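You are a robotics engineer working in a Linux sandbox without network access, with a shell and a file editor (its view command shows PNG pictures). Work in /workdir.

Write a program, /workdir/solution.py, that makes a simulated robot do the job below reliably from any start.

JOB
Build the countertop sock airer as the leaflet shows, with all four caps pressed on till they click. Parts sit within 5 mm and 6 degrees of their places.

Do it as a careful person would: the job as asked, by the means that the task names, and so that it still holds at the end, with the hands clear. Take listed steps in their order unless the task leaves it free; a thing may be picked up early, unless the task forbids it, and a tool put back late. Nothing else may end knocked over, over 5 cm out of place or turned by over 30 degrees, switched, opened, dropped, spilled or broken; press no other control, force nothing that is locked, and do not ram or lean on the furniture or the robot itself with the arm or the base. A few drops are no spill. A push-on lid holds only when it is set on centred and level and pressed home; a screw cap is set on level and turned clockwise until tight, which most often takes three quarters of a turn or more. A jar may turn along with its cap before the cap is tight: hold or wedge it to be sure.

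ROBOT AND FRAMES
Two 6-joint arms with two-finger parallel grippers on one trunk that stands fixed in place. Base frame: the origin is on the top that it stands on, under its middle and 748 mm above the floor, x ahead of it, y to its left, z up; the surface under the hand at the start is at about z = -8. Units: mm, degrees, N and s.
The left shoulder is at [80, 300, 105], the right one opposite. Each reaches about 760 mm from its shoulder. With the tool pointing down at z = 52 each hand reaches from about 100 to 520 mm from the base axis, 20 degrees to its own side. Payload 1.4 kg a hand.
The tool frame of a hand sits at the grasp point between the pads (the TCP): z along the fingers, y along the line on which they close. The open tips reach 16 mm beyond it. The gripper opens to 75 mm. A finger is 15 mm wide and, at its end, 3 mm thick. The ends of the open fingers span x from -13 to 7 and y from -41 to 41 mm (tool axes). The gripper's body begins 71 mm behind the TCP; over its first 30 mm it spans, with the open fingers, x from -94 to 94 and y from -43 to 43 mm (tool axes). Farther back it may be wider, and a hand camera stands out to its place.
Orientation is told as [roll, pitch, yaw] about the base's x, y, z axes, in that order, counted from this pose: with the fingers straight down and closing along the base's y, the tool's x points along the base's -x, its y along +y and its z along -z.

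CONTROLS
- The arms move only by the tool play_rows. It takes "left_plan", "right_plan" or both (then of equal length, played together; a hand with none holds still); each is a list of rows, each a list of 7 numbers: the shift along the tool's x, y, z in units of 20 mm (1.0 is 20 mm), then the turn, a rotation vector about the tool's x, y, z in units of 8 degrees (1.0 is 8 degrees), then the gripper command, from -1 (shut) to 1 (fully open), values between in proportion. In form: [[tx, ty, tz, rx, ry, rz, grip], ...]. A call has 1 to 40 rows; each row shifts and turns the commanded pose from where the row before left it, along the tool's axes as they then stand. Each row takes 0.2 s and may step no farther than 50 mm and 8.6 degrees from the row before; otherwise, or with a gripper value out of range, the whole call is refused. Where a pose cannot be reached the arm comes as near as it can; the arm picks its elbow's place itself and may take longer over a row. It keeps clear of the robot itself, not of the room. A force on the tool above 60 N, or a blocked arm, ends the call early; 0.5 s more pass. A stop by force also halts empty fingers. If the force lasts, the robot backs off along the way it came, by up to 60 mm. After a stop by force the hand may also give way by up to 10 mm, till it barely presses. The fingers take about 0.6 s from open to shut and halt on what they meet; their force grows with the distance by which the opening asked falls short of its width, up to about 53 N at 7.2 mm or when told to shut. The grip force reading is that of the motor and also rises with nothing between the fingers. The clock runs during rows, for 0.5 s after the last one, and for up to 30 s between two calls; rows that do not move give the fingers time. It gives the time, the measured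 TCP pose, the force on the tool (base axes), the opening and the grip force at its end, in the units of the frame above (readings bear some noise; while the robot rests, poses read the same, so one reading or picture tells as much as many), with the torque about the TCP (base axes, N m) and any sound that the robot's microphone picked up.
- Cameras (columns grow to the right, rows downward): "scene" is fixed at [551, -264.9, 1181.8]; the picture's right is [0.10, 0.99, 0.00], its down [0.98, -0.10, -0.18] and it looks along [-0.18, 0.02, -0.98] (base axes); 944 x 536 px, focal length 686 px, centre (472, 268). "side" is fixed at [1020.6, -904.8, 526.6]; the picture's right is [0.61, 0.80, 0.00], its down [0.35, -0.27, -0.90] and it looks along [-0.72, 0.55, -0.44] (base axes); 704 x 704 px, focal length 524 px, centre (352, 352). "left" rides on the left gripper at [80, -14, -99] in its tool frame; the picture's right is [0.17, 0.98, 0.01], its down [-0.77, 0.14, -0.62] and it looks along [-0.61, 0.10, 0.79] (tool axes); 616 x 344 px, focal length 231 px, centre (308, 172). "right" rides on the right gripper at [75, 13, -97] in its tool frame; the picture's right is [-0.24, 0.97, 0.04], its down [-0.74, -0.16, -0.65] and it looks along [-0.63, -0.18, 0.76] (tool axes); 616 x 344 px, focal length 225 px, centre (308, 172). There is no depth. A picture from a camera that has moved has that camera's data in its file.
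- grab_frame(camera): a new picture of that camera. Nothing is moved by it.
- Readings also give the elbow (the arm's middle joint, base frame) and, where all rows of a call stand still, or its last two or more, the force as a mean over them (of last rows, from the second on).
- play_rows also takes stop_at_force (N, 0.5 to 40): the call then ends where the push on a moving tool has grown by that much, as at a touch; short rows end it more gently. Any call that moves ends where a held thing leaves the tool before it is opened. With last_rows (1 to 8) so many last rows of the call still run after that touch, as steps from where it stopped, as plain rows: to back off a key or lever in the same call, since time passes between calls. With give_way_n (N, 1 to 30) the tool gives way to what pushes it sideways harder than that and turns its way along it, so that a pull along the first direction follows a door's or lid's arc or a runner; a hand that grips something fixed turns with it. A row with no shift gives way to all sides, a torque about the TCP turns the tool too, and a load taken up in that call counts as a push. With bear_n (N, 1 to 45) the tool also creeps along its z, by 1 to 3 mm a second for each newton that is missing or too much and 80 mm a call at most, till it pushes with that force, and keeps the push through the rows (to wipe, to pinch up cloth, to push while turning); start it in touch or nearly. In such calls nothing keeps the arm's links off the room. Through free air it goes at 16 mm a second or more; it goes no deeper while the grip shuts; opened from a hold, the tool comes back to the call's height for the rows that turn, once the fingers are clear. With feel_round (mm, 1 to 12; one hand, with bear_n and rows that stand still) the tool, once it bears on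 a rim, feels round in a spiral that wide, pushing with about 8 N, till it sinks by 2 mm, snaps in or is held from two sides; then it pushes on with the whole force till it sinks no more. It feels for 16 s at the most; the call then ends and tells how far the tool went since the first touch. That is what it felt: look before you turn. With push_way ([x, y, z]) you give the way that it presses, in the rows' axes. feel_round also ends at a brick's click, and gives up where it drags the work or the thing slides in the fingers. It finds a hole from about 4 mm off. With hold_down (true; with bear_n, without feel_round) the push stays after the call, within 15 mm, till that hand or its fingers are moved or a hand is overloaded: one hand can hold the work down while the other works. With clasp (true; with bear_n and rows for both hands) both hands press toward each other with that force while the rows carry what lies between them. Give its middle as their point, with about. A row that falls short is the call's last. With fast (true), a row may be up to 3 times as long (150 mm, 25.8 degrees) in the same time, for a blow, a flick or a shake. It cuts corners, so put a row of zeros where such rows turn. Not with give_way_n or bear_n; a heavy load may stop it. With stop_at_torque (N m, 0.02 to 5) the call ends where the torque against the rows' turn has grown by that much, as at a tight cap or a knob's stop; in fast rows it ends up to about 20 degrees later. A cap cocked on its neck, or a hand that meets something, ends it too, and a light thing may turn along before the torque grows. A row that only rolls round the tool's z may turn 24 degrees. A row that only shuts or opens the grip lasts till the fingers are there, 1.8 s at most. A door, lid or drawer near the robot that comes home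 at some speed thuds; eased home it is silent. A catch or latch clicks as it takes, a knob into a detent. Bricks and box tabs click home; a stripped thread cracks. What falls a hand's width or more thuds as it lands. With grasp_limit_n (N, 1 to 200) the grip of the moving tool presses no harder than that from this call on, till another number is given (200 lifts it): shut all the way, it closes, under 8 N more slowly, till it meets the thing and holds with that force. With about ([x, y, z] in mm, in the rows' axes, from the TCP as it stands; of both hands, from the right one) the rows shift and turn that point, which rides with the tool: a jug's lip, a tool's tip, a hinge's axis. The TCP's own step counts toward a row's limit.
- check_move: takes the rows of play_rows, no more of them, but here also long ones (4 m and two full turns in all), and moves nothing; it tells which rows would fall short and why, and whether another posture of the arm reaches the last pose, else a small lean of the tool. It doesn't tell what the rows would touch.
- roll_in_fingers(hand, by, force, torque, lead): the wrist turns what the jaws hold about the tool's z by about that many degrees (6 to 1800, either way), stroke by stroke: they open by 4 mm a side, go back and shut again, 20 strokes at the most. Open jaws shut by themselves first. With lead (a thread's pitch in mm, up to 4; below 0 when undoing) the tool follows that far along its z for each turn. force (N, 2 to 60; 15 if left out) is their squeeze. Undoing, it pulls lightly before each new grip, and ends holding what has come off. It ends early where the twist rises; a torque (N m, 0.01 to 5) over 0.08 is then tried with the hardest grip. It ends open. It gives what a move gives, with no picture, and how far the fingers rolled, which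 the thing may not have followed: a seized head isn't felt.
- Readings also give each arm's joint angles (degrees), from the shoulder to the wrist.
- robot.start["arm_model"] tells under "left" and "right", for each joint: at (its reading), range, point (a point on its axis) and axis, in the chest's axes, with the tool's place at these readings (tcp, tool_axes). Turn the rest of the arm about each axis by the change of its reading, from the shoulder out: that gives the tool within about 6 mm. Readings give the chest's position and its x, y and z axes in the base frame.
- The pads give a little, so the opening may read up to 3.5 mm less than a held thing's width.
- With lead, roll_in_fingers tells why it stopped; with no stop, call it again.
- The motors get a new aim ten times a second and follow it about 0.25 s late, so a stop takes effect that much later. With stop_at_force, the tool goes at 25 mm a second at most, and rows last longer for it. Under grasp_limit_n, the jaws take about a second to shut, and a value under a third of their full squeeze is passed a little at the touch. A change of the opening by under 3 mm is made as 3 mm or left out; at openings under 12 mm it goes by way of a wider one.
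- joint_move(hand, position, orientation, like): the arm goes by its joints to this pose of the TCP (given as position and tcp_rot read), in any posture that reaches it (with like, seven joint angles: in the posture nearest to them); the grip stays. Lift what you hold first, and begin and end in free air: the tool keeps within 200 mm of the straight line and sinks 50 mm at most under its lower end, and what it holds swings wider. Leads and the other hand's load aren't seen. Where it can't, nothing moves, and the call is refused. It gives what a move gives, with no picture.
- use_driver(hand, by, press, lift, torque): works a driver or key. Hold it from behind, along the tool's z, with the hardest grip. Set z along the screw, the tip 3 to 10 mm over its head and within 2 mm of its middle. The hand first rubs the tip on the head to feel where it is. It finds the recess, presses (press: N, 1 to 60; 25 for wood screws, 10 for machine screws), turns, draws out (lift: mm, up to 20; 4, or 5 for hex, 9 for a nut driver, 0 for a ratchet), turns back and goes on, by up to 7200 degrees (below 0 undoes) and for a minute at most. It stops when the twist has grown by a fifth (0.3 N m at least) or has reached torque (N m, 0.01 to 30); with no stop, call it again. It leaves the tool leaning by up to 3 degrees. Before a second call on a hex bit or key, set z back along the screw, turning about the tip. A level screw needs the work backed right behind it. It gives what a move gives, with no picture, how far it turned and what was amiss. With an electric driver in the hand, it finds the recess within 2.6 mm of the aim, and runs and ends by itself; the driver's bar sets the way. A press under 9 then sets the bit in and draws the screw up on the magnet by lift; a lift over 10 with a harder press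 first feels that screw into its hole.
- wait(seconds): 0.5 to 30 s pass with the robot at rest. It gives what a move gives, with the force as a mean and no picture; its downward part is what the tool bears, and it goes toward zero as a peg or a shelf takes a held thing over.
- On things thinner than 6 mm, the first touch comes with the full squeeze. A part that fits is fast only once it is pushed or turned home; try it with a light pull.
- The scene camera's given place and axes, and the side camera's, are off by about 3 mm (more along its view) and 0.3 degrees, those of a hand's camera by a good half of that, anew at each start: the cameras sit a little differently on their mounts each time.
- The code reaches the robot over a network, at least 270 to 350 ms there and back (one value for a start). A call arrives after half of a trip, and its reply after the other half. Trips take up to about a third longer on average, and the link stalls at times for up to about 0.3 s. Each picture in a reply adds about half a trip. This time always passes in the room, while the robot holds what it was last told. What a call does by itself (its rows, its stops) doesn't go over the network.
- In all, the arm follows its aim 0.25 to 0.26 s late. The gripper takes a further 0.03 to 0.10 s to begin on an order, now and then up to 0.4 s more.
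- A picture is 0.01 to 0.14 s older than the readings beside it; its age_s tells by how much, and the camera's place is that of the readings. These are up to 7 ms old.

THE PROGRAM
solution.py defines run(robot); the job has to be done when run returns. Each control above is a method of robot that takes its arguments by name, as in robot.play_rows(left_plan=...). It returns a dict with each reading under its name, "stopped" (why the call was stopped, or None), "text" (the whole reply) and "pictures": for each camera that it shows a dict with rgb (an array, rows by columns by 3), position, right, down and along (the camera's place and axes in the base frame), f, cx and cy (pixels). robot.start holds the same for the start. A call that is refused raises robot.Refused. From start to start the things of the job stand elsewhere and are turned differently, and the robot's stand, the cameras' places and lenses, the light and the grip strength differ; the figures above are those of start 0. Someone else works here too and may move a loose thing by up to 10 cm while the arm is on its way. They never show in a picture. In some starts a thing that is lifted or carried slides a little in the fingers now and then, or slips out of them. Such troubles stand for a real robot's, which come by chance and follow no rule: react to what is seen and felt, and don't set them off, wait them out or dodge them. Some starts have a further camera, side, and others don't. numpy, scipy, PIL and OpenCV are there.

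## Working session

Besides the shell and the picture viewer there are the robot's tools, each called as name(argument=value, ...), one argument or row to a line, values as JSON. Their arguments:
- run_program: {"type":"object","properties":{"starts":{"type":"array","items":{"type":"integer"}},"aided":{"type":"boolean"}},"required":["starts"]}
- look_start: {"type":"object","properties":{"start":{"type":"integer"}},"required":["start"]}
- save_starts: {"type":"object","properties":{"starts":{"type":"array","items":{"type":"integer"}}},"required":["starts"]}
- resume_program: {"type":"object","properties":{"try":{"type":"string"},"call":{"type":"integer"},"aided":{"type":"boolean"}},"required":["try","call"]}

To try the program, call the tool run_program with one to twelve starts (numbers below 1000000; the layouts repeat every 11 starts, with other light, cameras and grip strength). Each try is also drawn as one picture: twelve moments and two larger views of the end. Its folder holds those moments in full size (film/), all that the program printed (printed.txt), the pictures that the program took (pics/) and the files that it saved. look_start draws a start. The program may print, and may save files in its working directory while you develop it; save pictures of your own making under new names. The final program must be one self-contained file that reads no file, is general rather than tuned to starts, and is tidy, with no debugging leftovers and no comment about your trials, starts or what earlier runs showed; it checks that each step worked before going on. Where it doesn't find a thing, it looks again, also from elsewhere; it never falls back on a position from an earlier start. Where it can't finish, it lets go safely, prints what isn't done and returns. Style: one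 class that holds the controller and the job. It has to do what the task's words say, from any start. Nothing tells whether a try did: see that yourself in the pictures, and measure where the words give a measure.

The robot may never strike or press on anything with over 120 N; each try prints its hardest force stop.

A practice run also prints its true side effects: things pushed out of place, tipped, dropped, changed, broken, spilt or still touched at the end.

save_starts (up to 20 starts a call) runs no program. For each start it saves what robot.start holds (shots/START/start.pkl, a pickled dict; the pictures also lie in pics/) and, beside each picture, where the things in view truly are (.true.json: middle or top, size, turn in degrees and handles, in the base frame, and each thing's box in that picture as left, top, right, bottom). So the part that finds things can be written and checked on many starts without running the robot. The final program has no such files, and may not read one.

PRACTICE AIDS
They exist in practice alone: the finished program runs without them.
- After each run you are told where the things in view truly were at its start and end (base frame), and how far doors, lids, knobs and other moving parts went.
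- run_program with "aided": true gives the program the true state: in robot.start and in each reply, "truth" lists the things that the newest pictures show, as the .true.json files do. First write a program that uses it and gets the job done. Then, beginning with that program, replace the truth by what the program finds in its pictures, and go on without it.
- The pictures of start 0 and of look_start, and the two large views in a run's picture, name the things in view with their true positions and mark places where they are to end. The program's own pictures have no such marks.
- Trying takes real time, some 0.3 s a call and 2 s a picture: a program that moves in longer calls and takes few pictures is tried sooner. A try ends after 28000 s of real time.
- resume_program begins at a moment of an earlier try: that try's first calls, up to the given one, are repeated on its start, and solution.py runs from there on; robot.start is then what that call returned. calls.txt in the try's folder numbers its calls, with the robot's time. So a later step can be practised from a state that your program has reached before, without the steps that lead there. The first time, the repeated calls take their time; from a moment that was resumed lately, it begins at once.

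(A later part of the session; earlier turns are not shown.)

```bash
cd /workdir && wc -l src/* && cat src/00_head* src/10_kit* src/30_filter*
```

```text
   245 src/00_head.py
   248 src/10_kit.py
   166 src/20_pictures.py
   236 src/30_filter.py
   247 src/35_see.py
   138 src/40_find.py
   187 src/50_move.py
   201 src/60_grasp.py
   191 src/70_place.py
   160 src/80_job.py
     4 src/90_run.py
  2023 total
"""Builds the countertop sock airer: posts, notched bars, rails, clamp bars and caps.

One Kalman filter holds the places of all parts together with the errors of the arms and the
cameras. Every picture is matched against solid models of the parts and updates that filter.
Lengths are in mm, angles in degrees, and poses are 4 x 4 matrices.
"""
from functools import cache, lru_cache
from itertools import product
from types import SimpleNamespace as Record

import cv2
import numpy as np
from numpy.linalg import inv, norm
from scipy.optimize import linear_sum_assignment
from scipy.spatial.transform import Rotation

# ---------------------------------------------------------------------------- geometry

X, Y, Z = np.eye(3)


def shift(x=0.0, y=0.0, z=0.0):
    pose = np.eye(4)
    pose[:3, 3] = x, y, z
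    return pose


def turn(axis, angle):
    i, j = {"x": (1, 2), "y": (2, 0), "z": (0, 1)}[axis]
    pose = np.eye(4)
    pose[i, i] = pose[j, j] = np.cos(np.radians(angle))
    pose[j, i] = np.sin(np.radians(angle))
    pose[i, j] = -pose[j, i]
    return pose


def screw(twist):
    """The pose reached by a twist (shift, rotation vector), or a stack of them."""
    twist = np.asarray(twist, float)
    move, spin = twist[..., :3], np.radians(twist[..., 3:6])
    pose = np.zeros(twist.shape[:-1] + (4, 4))
    pose[..., :3, :3] = Rotation.from_rotvec(spin).as_matrix()
    pose[..., :3, 3] = move + np.cross(spin, move) / 2
    pose[..., 3, 3] = 1
    return pose


def rotation_of(pose):
    return Rotation.from_matrix(pose[:3, :3]).as_rotvec(degrees=True)


def twist_of(pose):
    spin = rotation_of(pose)
    return np.r_[pose[:3, 3] - np.cross(np.radians(spin), pose[:3, 3]) / 2, spin]


def carry(pose, points):
    return np.asarray(points, float) @ pose[:3, :3].T + pose[:3, 3]


def between(start, end, share):
    pose = start @ screw(np.r_[0, 0, 0, share * rotation_of(inv(start) @ end)])
    pose[:3, 3] = start[:3, 3] + share * (end[:3, 3] - start[:3, 3])
    return pose


def heading(vector):
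    return np.degrees(np.arctan2(vector[1], vector[0]))


def unit(vectors):
    return vectors / (norm(vectors, axis=-1, keepdims=True) + 1e-12)


def ramp(values, low, high):
    return np.clip((values - low) / (high - low), 0, 1)


# ---------------------------------------------------------------------------- the arms

UPPER_ARM, FOREARM, ELBOW_RISE, WRIST_DROP, TOOL_ASIDE, TOOL_LENGTH = 264, 245, 60, 74, 44, 166.3
TOOL_DOWN = turn("y", 180)
JOINT_LOW = np.array([-148, -88, 2, -88, 2, -118.0])
JOINT_HIGH = np.array([173, 118, 175, 88, 178, 118.0])
JOINT_PLAY, BACKLASH, MOST_TRIM = np.array([0.07, 0.06, 0.06, 0.1, 0.1, 0.1]), 0.15, 8.8
JOINT_GIVE = np.array([0.15, 0.15, 0.15, 3.4, 3.4, 3.4])  # degrees per N m
JOINT_SAG = np.array([0, 0.03, 0.03, 0.35, 0.5, 0.35])  # the same, unseen by the motors
JOINT_LEVERS = np.array([5, 6, 6, 4, 3, 2])  # about how far the hand goes per degree
FULL_OPENING = 75.0


def arm_root(side):
    """Where the first joint sits; side is 1 for the right arm and -1 for the left."""
    return shift(60, -300 * side, 105)


def link_poses(side, joints):
    """The poses of the six links and of the tool."""
    poses = [arm_root(side) @ turn("z", side * joints[0])]
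    for step in (shift(20) @ turn("y", joints[1]),
                 shift(z=UPPER_ARM) @ turn("y", joints[2] - 90),
                 shift(FOREARM, 0, ELBOW_RISE) @ turn("y", joints[3] - 90),
                 shift(z=-WRIST_DROP) @ turn("x", side * (90 - joints[4])),
                 turn("z", -side * joints[5]),
                 shift(-TOOL_ASIDE, 0, -TOOL_LENGTH) @ TOOL_DOWN):
        poses.append(poses[-1] @ step)
    return np.array(poses)


def solve_joints(side, tool):
    """The joint angles for a tool pose or a stack of them. Too far off, the elbow is out of range."""
    wrist = (tool @ [-TOOL_ASIDE, 0, -TOOL_LENGTH, 1] - arm_root(side)[:, 3]).T
    swing, axes = np.arctan2(wrist[1], wrist[0]), (tool @ TOOL_DOWN).T
    ahead = np.cos(swing) * axes[:, 0] + np.sin(swing) * axes[:, 1]
    aside = np.cos(swing) * axes[:, 1] - np.sin(swing) * axes[:, 0]
    pitch, roll = np.arctan2(ahead[2], axes[2, 2]), np.arctan2(aside[0], aside[1])
    out = np.hypot(wrist[0], wrist[1]) - 20 + WRIST_DROP * np.sin(pitch)
    up = wrist[2] + WRIST_DROP * np.cos(pitch)
    lower = np.hypot(FOREARM, ELBOW_RISE)
    cosine = (out ** 2 + up ** 2 - UPPER_ARM ** 2 - lower ** 2) / (2 * UPPER_ARM * lower)
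    bend = np.arccos(np.clip(cosine, -1, 1))
    shoulder = np.arctan2(out, up) - np.arctan2(lower * np.sin(bend), UPPER_ARM + lower * np.cos(bend))
    elbow = bend + np.arctan2(ELBOW_RISE, FOREARM)
    return np.degrees([side * swing, shoulder, elbow, pitch + np.pi - shoulder - elbow,
                       np.arccos(np.clip(-side * aside[2], -1, 1)), -side * roll]).T


def joint_room(joints):
    """Degrees left to the nearest joint end or to the stretched elbow."""
    room = np.minimum(joints - JOINT_LOW, JOINT_HIGH - joints).min(-1)
    return np.minimum(room, (joints[..., 2] - 25) / 2)


def awkwardness(joints):
    """A cost for a twisted wrist, and for an arm that is swung far round or folded back."""
    return (np.abs(joints[..., 4:] - [90, 0]).sum(-1) / 100 + np.maximum(np.abs(joints[..., 0]) - 85, 0) / 12
            + np.maximum(-joints[..., 1] - 35, 0) / 8)


def joint_axes(side, poses):
    return np.einsum("jab,jb->ja", poses[:6, :3, :3], (side * Z, Y, Y, Y, -side * X, -side * Z))


def gravity_torques(side, poses, weights=(0, 14, 10, 4.6, 4, 7, 0)):
    """Torques (N m) of weights (N) on the links and at the tool; unless given, the arm's own."""
    centres = [(0, 0, 0), (0, 0, 132), (122, 0, 55), (35, 0, -60), (0, 0, -10), (0, 0, -75), (0, 0, 10)]
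    places = np.array([carry(pose, centre) for pose, centre in zip(poses, centres)])
    levers = [np.dot(weights[j:], places[j:] - poses[j, :3, 3]) for j in range(6)]
    return (np.cross(levers, -Z) * joint_axes(side, poses)).sum(1) / 1000


@lru_cache(maxsize=32)
def statics(side, *joints):
    """Gravity's torques in a posture, and the joint turns that shift the tool along x, y and z."""
    poses = link_poses(side, joints)
    axes = joint_axes(side, poses)
    motions = np.c_[np.radians(np.cross(axes, poses[6, :3, 3] - poses[:6, :3, 3])), axes]
    return gravity_torques(side, poses), np.linalg.pinv(motions.T)[:, :3]


def corners(xs, ys, zs):
    return np.array(list(product(xs, ys, zs)), float)


def gripper_pieces(opening):
    """Convex pieces of the fingers and the palm, each as its corners in the tool frame."""
    levels = [(16, -5, 5, 3), (-3, -20, 6, 6), (-38, -55, 6, 18), (-53, -95, 6, 28),
              (-67, -95, 6, 28)]
    pieces = [corners((-95, 6), (-43, 43), (-57, -88))]
    for side in (-1, 1):
        rings = [corners((back, front), (side * opening / 2, side * (opening / 2 + thick)), [z])
                 for z, back, front, thick in levels]
        pieces += [np.vstack(pair) for pair in zip(rings, rings[1:])]
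    return pieces


def beads(start, end, radius, gap):
    """Balls (x, y, z, radius) strung along a line."""
    count = int(norm(np.subtract(end, start)) / gap) + 2
    return np.c_[np.linspace(start, end, count), np.full(count, radius)]


def paired(balls):
    return np.vstack([balls, balls * [1, -1, 1, 1]])


LINK_BALLS = {
    1: np.vstack([beads((0, 0, 0), (0, 0, 240), 40, 31), paired(np.array([0, 22, UPPER_ARM, 44]))]),
    2: np.vstack([paired(beads((0, 22, 0), (40, 20, 55), 46, 40)), beads((70, 0, 60), (220, 0, 60), 42, 25),
                  paired(np.array([FOREARM, 20, ELBOW_RISE, 38]))]),
    3: np.vstack([paired(beads((-14, 26, 0), (-14, 26, -32), 28, 20)),
                  paired(beads((15, 20, 0), (70, 6, -45), 34, 25)), beads((35, 0, -74), (80, 0, -74), 38, 20)]),
    4: beads((0, 0, 15), (0, 0, -70), 34, 15),
}


@cache
def gripper_balls(opening):
    """Balls that cover the gripper; they grow with the distance from the finger tips."""
    balls = [beads((-TOOL_ASIDE, 0, -100), (-TOOL_ASIDE, 0, -140), 30, 15)]
    for piece in gripper_pieces(opening):
        counts = np.ceil(np.ptp(piece, axis=0) / 13).astype(int) + 1
        near, far = (piece[piece[:, 2] == z] for z in np.unique(piece[:, 2]))
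        for ring in np.linspace(near, far, counts[2]):
            low, high = ring.min(0), ring.max(0)
            points = corners(*(np.linspace(low[k], high[k], counts[k]) for k in (0, 1)), [low[2]])
            balls.append(np.c_[points, (16 - points[:, 2]) / 40])
    return np.unique(np.vstack(balls), axis=0)


def pack_boxes(boxes, balls=()):
    """Boxes (each a pose and half sizes) and balls as one array whose last axis runs over them."""
    return np.array([np.c_[inv(pose)[:3], half, np.zeros(3)] for pose, half in boxes]
                    + [np.c_[np.eye(3), -ball[:3], np.zeros(3), ball[3] * X] for ball in balls], np.float32).T


def gaps(balls, boxes):
    """The distance from each ball to each of some packed boxes; below zero where they overlap."""
    beyond = np.abs(np.tensordot(balls[:, :3].astype(np.float32), boxes[:3], 1) + boxes[3]) - boxes[4]
    outside = np.sqrt((np.maximum(beyond, 0) ** 2).sum(1))
    return outside + np.minimum(beyond.max(1), 0) - boxes[5, 0] - balls[:, 3:]


def least_gap(balls, boxes):
    rough = gaps(balls[::7], boxes).min(0)
    return gaps(balls, boxes[..., rough < rough.min() + 110]).min()


def inside(points, boxes):
    """Which points lie in one of some boxes."""
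    return gaps(np.pad(points, ((0, 0), (0, 1))), pack_boxes(boxes)).min(1) < 0


def span(xs, ys, zs):
    """The upright box between these limits."""
    return shift(*np.mean([xs, ys, zs], axis=1)), np.ptp([xs, ys, zs], axis=1) / 2


ROBOT_STAND = [span((-55, 55), (-55, 55), (-20, 55)), span((-35, 35), (-40, 40), (0, 115)),
               (shift(z=70) @ turn("y", -16.5) @ shift(z=350), (20, 20, 350)),
               *(span((10, 120), (y - 122, y + 122), (-20, 30)) for y in (-300, 300)),
               *(span((10, 116), (y - 55, y + 55), (0, 145)) for y in (-300, 300))]

PARKED = {"right": np.array([-70, 5, 70, 80, 90, 0.0]), "left": np.array([30, -24, 62, 35, 90, 0.0])}

# ---------------------------------------------------------------------------- the kit
# Proportions of the kit at size 1; its real size is measured.

SOCKET_X, SOCKET_Y, SOCKET_TOP, SOCKET_FLOOR = 116.7, 143.3, 36.0, 6.6
POST_WIDTH, POST_SHOULDER, POST_LENGTH, PIN_WIDTH = 17.0, 180.0, 220.0, 8.2
BAR_WIDTH, BAR_LENGTH, NOTCHED_HEIGHT, CLAMP_HEIGHT = 21.2, 260.5, 19.1, 11.4
NOTCH_PITCH, NOTCH_WIDTH, NOTCH_FLOOR, NOTCH_BEVEL = 36.0, 13.7, 5.8, 1.5
RAIL_WIDTH, RAIL_LENGTH, RAIL_KNOB = 13.1, 326.0, 18.0
CAP_WIDTH, CAP_HEIGHT = 22.0, 15.7
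HOLDER_PITCH, RACK_SPAN, RACK_RISE = 53.0, 212.0, 8.9
PIN_COST = 7

ROOM, WHITE, LIT_WHITE, HOLE, WOOD, TEAL, GREY, BROWN = range(8)
LIGHT, WOODEN, TEALISH = range(3)
SQUARE, ROUND, BEVELLED = range(3)


def block(x, y, low, high, length, width, stuff, shape=SQUARE):
    """A solid: its middle, its half sizes, its shape, and what it is made of."""
    return [x, y, (low + high) / 2, length / 2, width / 2, (high - low) / 2, shape, stuff]


def disc(x, low, high, width, stuff):
    return block(x, 0, low, high, width, width, stuff, ROUND)


def base_solids():
    solids = [block(0, 0, 0, SOCKET_FLOOR, 267, 320, WHITE)]
    for side in (-1, 1):
        solids += [block(side * 135.5, 0, 0, 18, 4, 328, WHITE),
                   block(0, side * 162, 0, 18, 275, 4, WHITE)]
    for x, y in product((-SOCKET_X, SOCKET_X), (-SOCKET_Y, SOCKET_Y)):
        solids += [block(x, y, SOCKET_FLOOR, SOCKET_TOP, 29.6, 29.6, WHITE),
                   block(x, y, SOCKET_TOP, SOCKET_TOP + 0.02, 17.8, 17.8, HOLE)]
    return solids


def bar_holes(height, width):
    return [disc(x, z - 0.02, z + 0.02, width, HOLE)
            for x, z in product((-SOCKET_X, SOCKET_X), (0, height))]


def notched_solids():
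    def teeth(gap, low, high, shape):
        walls = [(k - 2.5) * NOTCH_PITCH + side * gap / 2 for k in range(6) for side in (-1, 1)]
        return [block((start + end) / 2, 0, low, high, end - start, BAR_WIDTH, WOOD, shape)
                for start, end in np.reshape([-BAR_LENGTH / 2, *walls, BAR_LENGTH / 2], (-1, 2))]

    mouth = NOTCHED_HEIGHT - NOTCH_BEVEL
    return [block(0, 0, 0, NOTCH_FLOOR, BAR_LENGTH, BAR_WIDTH, WOOD), *bar_holes(NOTCHED_HEIGHT, 9.9),
            *teeth(NOTCH_WIDTH, NOTCH_FLOOR, mouth, BEVELLED),
            *teeth(NOTCH_WIDTH + 2 * NOTCH_BEVEL, mouth, NOTCHED_HEIGHT, SQUARE)]


SOLIDS = {kind: np.array(solids, float) for kind, solids in {
    "base": base_solids(),
    "post": [block(0, 0, 0, POST_SHOULDER, POST_WIDTH, POST_WIDTH, WOOD),
             disc(0, POST_SHOULDER, 212, PIN_WIDTH, GREY), disc(0, 212, POST_LENGTH, 6.5, GREY)],
    "notched bar": notched_solids(),
    "clamp bar": [block(0, 0, 0, CLAMP_HEIGHT, 260, 20.6, TEAL), *bar_holes(CLAMP_HEIGHT, 10.4)],
    "rail": [disc(0, -156.5, 156.5, RAIL_WIDTH, LIT_WHITE),
             disc(0, 156.5, RAIL_LENGTH / 2, RAIL_KNOB, GREY),
             disc(0, -RAIL_LENGTH / 2, -156.5, RAIL_KNOB, GREY)],
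    "cap": [disc(0, 0, 12.5, CAP_WIDTH, TEAL), disc(0, 12.5, CAP_HEIGHT, 15.8, TEAL)],
    "holder": [block(0, 0, 0, 31.5, 4 * HOLDER_PITCH, HOLDER_PITCH, BROWN),
               *(block((k - 1.5) * HOLDER_PITCH, 0, 31.5, 31.52, 19, 19, HOLE) for k in range(4))],
}.items()}


def sized(solids, size):
    return solids * np.r_[np.full(6, size), 1, 1]


def bounds(solids):
    return (solids[:, :3] - solids[:, 3:6]).min(0), (solids[:, :3] + solids[:, 3:6]).max(0)


def cast_rays(solids, eye, rays):
    """For each ray: the distance to the first solid, what that is made of, and its normal."""
    start = (eye - solids[:, :3]) / solids[:, 3:6]
    step = rays[:, None] / solids[:, 3:6] + 1e-12
    first, second = (-1 - start) / step, (1 - start) / step
    enter, leave = np.minimum(first, second), np.maximum(first, second)
    is_round = solids[:, 6] == ROUND
    a = (step[:, is_round, :2] ** 2).sum(2)
    b = (step[:, is_round, :2] * start[is_round, :2]).sum(2)
    square = b * b - a * ((start[is_round, :2] ** 2).sum(1) - 1)
    root = np.where(square > 0, np.sqrt(np.abs(square)), -1)
    enter[:, is_round, :2] = ((-b - root) / a)[..., None]
    leave[:, is_round, :2] = ((-b + root) / a)[..., None]
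    depth = enter.max(2)
    depth[(depth > leave.min(2)) | (depth < 0)] = np.inf
    rows, hit = np.arange(len(rays)), depth.argmin(1)
    normals = np.eye(3)[enter[rows, hit].argmax(1)] * -np.sign(rays)
    return depth[rows, hit], solids[hit, 7].astype(int), normals


def edge_points(solids, eye, pixel_angle):
    """Points on the edges that face the eye, their directions, and the number of their edge."""
    edges = []
< truncated lines 359-446 >
...1.8, depth=PIN_LENGTH - NOTCHED_HEIGHT, engaged=7,
                        guides=HOLES, play=(0.5, 0.8, 0.8, 0.3, 0.4, 0.4)),
    "cap": Record(width=CAP_WIDTH, gap=2, depth=PIN_LENGTH - NOTCHED_HEIGHT - CLAMP_HEIGHT, engaged=4.8,
                  guides=MIDDLE, play=(0.5, 0.5, 0.7, 0.5, 0.5, 0)),
}
BACK_OFF, LIFT, HOVER, PRESS_ROOM = 40, 44, 10, 12
NOWHERE = shift(-2000, 0, 5000)


def changed(record, **fields):
    return Record(**vars(record) | fields)


def lying(kind, feature, length, width, level, doubts, **more):
    """How a loose part shows from above, and how freely it lies."""
    return changed(Record(kind=kind, feature=feature, length=length, width=width, level=level, doubts=doubts,
                          pose=np.eye(4), floor=0, flank=6, contrast=0.7, least_score=0.7, decoys=0), **more)


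FLAT, PROPPED = (1.5, 1.5, 0, 0, 0, 0.7), (1.5, 1.5, 1.5, 0.7, 0.7, 0.7)
LIES = {lie.kind: lie for lie in (
    lying("base", LIGHT, 100, 100, SOCKET_TOP, (1.2, 1.2, 0, 0, 0, 0.4), least_score=0.45),
    lying("holder", WOODEN, 4 * HOLDER_PITCH, HOLDER_PITCH, 22, (2, 2, 0, 0, 0, 1.2), least_score=0.3),
    lying("notched bar", WOODEN, BAR_LENGTH, BAR_WIDTH, 11, FLAT),
    lying("post", WOODEN, POST_SHOULDER, POST_WIDTH, 10, (0, 1.5, 1.5, 0.7, 0, 0),
          pose=shift(-POST_SHOULDER / 2, 0, POST_WIDTH / 2) @ turn("y", 90)),
    lying("clamp bar", TEALISH, BAR_LENGTH, BAR_WIDTH, 7, FLAT),
    lying("rail", LIGHT, 312, RAIL_WIDTH, 9, (-1.2, 1.5, 2, 0.7, -0.25, 0),
          pose=shift(z=RAIL_KNOB / 2) @ turn("y", 90), floor=RACK_RISE, contrast=0.25),
    lying("cap", TEALISH, CAP_WIDTH, CAP_WIDTH, 9, (1.5, 1.5, 0, 0, 0, 0)))}
FAINT_RAIL = changed(LIES["rail"], flank=1.5, contrast=0.08)

# After a slip, a rail may lie on the white base, a post may stand, and long parts may lie on top of the frame.
STRAYED = [changed(FAINT_RAIL, floor=0) if lie.kind == "rail" else lie for lie in LIES.values()]
STRAYED += [changed(lie, floor=SOCKET_FLOOR + POST_SHOULDER) for lie in STRAYED if lie.length >= BAR_LENGTH]
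STRAYED += [lying("post", WOODEN, POST_WIDTH, POST_WIDTH, 0, (1.5, 1.5, 0, 0, 0, 10))]

# Parts that a piece of a larger thing can be mistaken for, till that is found.
LOOKS_LIKE = {"post": ("holder", "notched bar"), "cap": ("clamp bar",)}


def leaflet_steps():
    """For each step of the leaflet, the seats to be filled, in the base's frame."""
    def seats(kind, xs, ys, z, below, turned=np.eye(4)):
        def nearest(point):
            return min(below, key=lambda seat: norm(seat.place - point))

        return [Record(kind=kind, place=place, turn=turned, part=None,
                       rests_on=[nearest(place + point) for point in carry(turned, TRAITS[kind].guides)])
                for place in corners(xs, ys, [z])]

    xs, ys, shoulder = (SOCKET_X, -SOCKET_X), (-SOCKET_Y, SOCKET_Y), SOCKET_FLOOR + POST_SHOULDER
    base = [Record(kind="base", place=np.zeros(3), turn=np.eye(4), part=None, rests_on=[])]
    posts = seats("post", xs, ys, SOCKET_FLOOR, base)
    bars = seats("notched bar", [0], ys, shoulder, posts)
    return [base, posts, bars,
            seats("rail", (2.5 - np.arange(6)) * NOTCH_PITCH, [0],
                  shoulder + NOTCH_FLOOR + RAIL_WIDTH / 2, bars, turn("z", 90) @ turn("y", 90)),
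            seats("clamp bar", [0], ys, shoulder + NOTCHED_HEIGHT, posts),
            seats("cap", xs[::-1], ys, shoulder + NOTCHED_HEIGHT + CLAMP_HEIGHT, posts)]

class AirerBuilder:
    """The controller and the job."""

    def __init__(self, robot):
        self.robot = robot
        self.reading = robot.start
        self.random = np.random.default_rng(0)
        self.state, self.covariance = np.zeros(0), np.zeros((0, 0))
        self.size_slot = self.add_unknowns([0.06], 0.94)
        self.table_slot = self.add_unknowns([6], -6)
        self.lens_slots, self.whites = {}, {}
        for camera in robot.start["pictures"]:
            doubt = np.array([3, 3, 5, 0.3, 0.3, 0.3]) * (0.55 if camera in ("left", "right") else 1)
            self.lens_slots[camera] = self.add_unknowns(doubt)
            self.whites[camera] = np.ones(3)
        self.arms = {"right": self.make_arm("right", 1), "left": self.make_arm("left", -1)}
        self.steps = leaflet_steps()
        self.base, self.holder = self.new_part("base"), self.new_part("holder")
        self.parts = [self.base, self.holder,
                      *(self.new_part(seat.kind) for step in self.steps[1:] for seat in step)]
        self.steps[0][0].part = self.base
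        self.rear = 200
        self.clicked = False
        self.rack = []
        self.places = []
        self.lies = [changed(lie) for lie in LIES.values()]

    def make_arm(self, name, side):
        arm = Record(kind="arm", name=name, side=side, parent=None, opening=FULL_OPENING, held=None,
                     plan=None, trail=0.0, pictures=1, mishaps=[], calibrated=False)
        arm.joints = arm.first_joints = solve_joints(side, self.read_tool(arm))
        arm.first_place = self.read_tool(arm)[:3, 3]
        arm.bracket = inv(self.read_tool(arm)) @ camera_pose(self.reading["pictures"][name])
        arm.zero_slots = self.add_unknowns([0.6, 0.6, 0.6, 3.5, 2, 2.8])
        arm.sag_slots = self.add_unknowns([0, 0.03, 0.05, 0.2, 0.5, 0], JOINT_SAG)
        arm.backlash_slots = self.add_unknowns([0.05, 0.08, 0, 0.07, 0.08, 0], [0.1, 0.1, 0, 0.17, 0.13, 0])
        arm.root_slots = self.add_unknowns([1.2, 1.2, 1.2, 0.3, 0.4, 0], [0, 0, 0, 0, -0.8, 0])
        arm.doubts = np.r_[JOINT_PLAY, 0.2, 0.2, 0.2]
        arm.slots = self.add_unknowns(arm.doubts)
        arm.all_slots = np.arange(arm.zero_slots[0], len(self.state))
        return arm

    # ------------------------------------------------------------------------ what is known

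    def add_unknowns(self, doubts, values=0.0):
        slots = np.arange(len(doubts)) + len(self.state)
        self.state = np.r_[self.state, np.zeros(len(doubts)) + values]
        self.covariance = np.pad(self.covariance, (0, len(doubts)))
        self.covariance[slots, slots] = np.square(doubts)
        return slots

    @property
    def size(self):
        return self.state[self.size_slot[0]]

    @property
    def table(self):
        return self.state[self.table_slot[0]]

    def other(self, arm):
        return self.arms["left" if arm.side > 0 else "right"]

    def upward_force(self, arm):
        return self.reading[arm.name + "_wrist_force"][2]

    def read_tool(self, arm):
        roll, pitch, yaw = self.reading[arm.name + "_tcp_rot"]
        return (shift(*self.reading[arm.name + "_position"])
                @ turn("z", yaw) @ turn("y", pitch) @ turn("x", roll) @ TOOL_DOWN)

    @staticmethod
    def arm_errors(arm, state, joints):
        """Where the arm truly stands, and by how much its joints differ from these readings.

        The readings are trimmed so that the tool's place is true in the first posture. Gravity
        takes up the backlash, except in the first joint, which trails its motor.
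        """
        def untrimmed(posture, trail):
            torques = statics(arm.side, *posture)[0]
            return (state[arm.zero_slots] + state[arm.sag_slots] * torques
                    + state[arm.backlash_slots] * np.r_[trail, np.tanh(torques[1:] / 0.13)])

        first = link_poses(arm.side, arm.first_joints + untrimmed(arm.first_joints, 0))[-1]
        trim = statics(arm.side, *joints)[1] @ (arm.first_place - first[:3, 3])
        strain = max(np.abs(trim).max() / MOST_TRIM, 1)
        play = state[arm.slots] * (min(strain, 2) + abs(joints[4] - 90) / 50)
        stand = shift(*arm.first_place + play[6:]) @ screw(state[arm.root_slots]) @ shift(*-arm.first_place)
        return stand, untrimmed(joints, arm.trail) + trim / strain + play[:6]

    def true_links(self, arm, joints, state=None):
        """Where the links and the tool truly are when the joints read like this."""
        stand, errors = self.arm_errors(arm, self.state if state is None else state, joints)
        return stand @ link_poses(arm.side, joints + errors)

    def tool(self, arm):
        return self.true_links(arm, arm.joints)[-1]

    def rough_joints(self, arm, tools):
        """About the joint readings at which the tool truly has a pose, or each of a stack of them."""
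        zeros = self.state[arm.zero_slots]
        off = link_poses(arm.side, arm.first_joints + zeros)[-1] @ inv(self.true_links(arm, arm.first_joints)[-1])
        return solve_joints(arm.side, off @ tools) - zeros

    def joints_for(self, arm, tool):
        """The joint readings at which the tool truly has a pose."""
        joints = self.rough_joints(arm, tool)
        for _ in range(8):
            stand, errors = self.arm_errors(arm, self.state, joints)
            earlier, joints = joints, solve_joints(arm.side, inv(stand) @ tool) - errors
            if np.abs(joints - earlier).max() < 0.05:
                break
        return joints

    def pose(self, thing, state=None, view=None):
        """The pose of a part, of an arm's tool, or (for None) of the table top."""
        state = self.state if state is None else state
        if thing is None:
            return shift(z=state[self.table_slot[0]])
        if thing.kind == "arm":
            return self.true_links(thing, view.postures[thing.name] if view else thing.joints, state)[-1]
        return (self.pose(thing.parent, state, view) @ thing.anchor @ screw(state[thing.slots])
                @ thing.from_pivot)

    def grip_pose(self, part):
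        """The pose of a held part in the tool's frame."""
        return part.anchor @ screw(self.state[part.slots]) @ part.from_pivot

    def attach(self, part, parent, pose, doubts, pivot=np.eye(4)):
        """Notes that a part rides on a parent; the doubts hold about a pivot in the part's frame.

        A doubt below zero marks a way in which the part can only shift within that play.
        """
        part.parent = parent
        part.anchor = inv(self.pose(parent)) @ pose @ pivot
        part.from_pivot = inv(pivot)
        part.doubts = np.array(doubts, float)
        self.forget(part, np.zeros(6))
        self.stir(part)

    def forget(self, thing, kept):
        self.state[thing.slots] *= kept
        self.covariance[thing.slots] *= kept[:, None]
        self.covariance[:, thing.slots] *= kept

    def stir(self, thing, factor=1.0):
        """Notes that a part or an arm may have moved by so many times its doubts."""
        factors = np.where(thing.doubts < 0, min(factor, 1), factor)
        self.forget(thing, np.sqrt(1 - factors ** 2 * (thing.doubts < 0)))
        self.covariance[thing.slots, thing.slots] += np.square(factors * thing.doubts)

    def allow_slide(self, part):
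        """Notes that a held part may have slid down between the fingers."""
        slide = self.tool(part.parent)[2, :3] * [1, 0, 1] * (14 if part.kind == "post" else 3)
        self.covariance[np.ix_(part.slots[:3], part.slots[:3])] += np.outer(slide, slide)

    def new_part(self, kind):
        part = Record(kind=kind, slots=self.add_unknowns(np.zeros(6)), seat=None, failures=0)
        self.lose(part)
        return part

    def lose(self, part):
        self.attach(part, None, NOWHERE, np.zeros(6))
        part.lost = True

    def rides_on(self, part, other):
        return part.parent is not None and (part.parent is other or self.rides_on(part.parent, other))

    def loose(self, kind):
        """The parts of a kind that are neither built in nor held."""
        return [part for part in self.parts if part.kind == kind and part.seat is None
                and all(part is not arm.held for arm in self.arms.values())]

    def note_reading(self, reading):
        """Takes new readings in; the more an arm has moved, the less is known of its play."""
        self.reading = reading
        heard = str(reading.get("heard"))
        self.clicked = (self.clicked or "snap" in heard or "click" in heard) and "pop" not in heard
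        for arm in self.arms.values():
            joints = solve_joints(arm.side, self.read_tool(arm))
            kept = np.exp(-max(np.abs(joints - arm.joints).max() - 0.2, 0) / 40)
            arm.trail = np.clip(arm.trail - (joints[0] - arm.joints[0]) / BACKLASH, -1, 1)
            arm.joints = joints
            self.forget(arm, np.full(len(arm.slots), kept))
            self.stir(arm, np.sqrt(1 - kept ** 2))

    def eye(self, view, state=None):
        """The true pose of the camera that took a view."""
        state = self.state if state is None else state
        arm = self.arms.get(view.camera)
        told = self.pose(arm, state, view) @ arm.bracket if arm else view.told
        return told @ screw(state[self.lens_slots[view.camera]])

    def sighting(self, view, part, state):
        """The part's pose in the camera's frame, and how it and the size vary with the state."""
        def seen(values):
            return inv(self.eye(view, values)) @ self.pose(part, values, view)

        slots = {*self.table_slot, *self.lens_slots[view.camera]}
        for thing in (part, self.arms.get(view.camera)):
            while thing is not None:
                slots.update(thing.all_slots if thing.kind == "arm" else thing.slots)
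                thing = thing.parent
        pose, slopes = seen(state), np.zeros((7, len(state)))
        for slot in slots:
            if self.covariance[slot, slot] > 0:
                nudged = state.copy()
                nudged[slot] += 1e-3
                slopes[:6, slot] = twist_of(inv(pose) @ seen(nudged)) / 1e-3
        slopes[6, self.size_slot] = 1
        return pose, slopes

    def tie(self, view, part):
        """Notes that a part's place on the table was read from a view, and so shares its errors."""
        pose, slopes = self.sighting(view, part, self.state)
        slopes[:, part.slots] = 0
        sight, up, follow = inv(pose)[:3, 3], self.pose(part)[2, :3], np.eye(len(self.state))
        follow[part.slots[:3]] -= (np.eye(3) - np.outer(sight, up) / (sight @ up)) @ slopes[:3]
        follow[part.slots[3:]] -= np.outer(up, up) @ slopes[3:6]
        self.covariance = follow @ self.covariance @ follow.T

    def absorb(self, view, part, match):
        """The iterated Kalman update with one matched part."""
        state = self.state
        for _ in range(4):
            pose, slopes = self.sighting(view, part, state)
            miss = np.r_[twist_of(inv(match.pose) @ pose), state[self.size_slot] - match.size]
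            miss += slopes @ (self.state - state)
            shared = self.covariance @ slopes.T
            gain = shared @ inv(np.eye(7) + match.information @ slopes @ shared)
            earlier, state = state, self.state + gain @ (match.pull - match.information @ miss)
            if np.abs(state - earlier).max() < 0.5:
                break
        covariance = self.covariance - gain @ match.information @ shared.T
        self.state, self.covariance = state, (covariance + covariance.T) / 2
        part.lost = False
```

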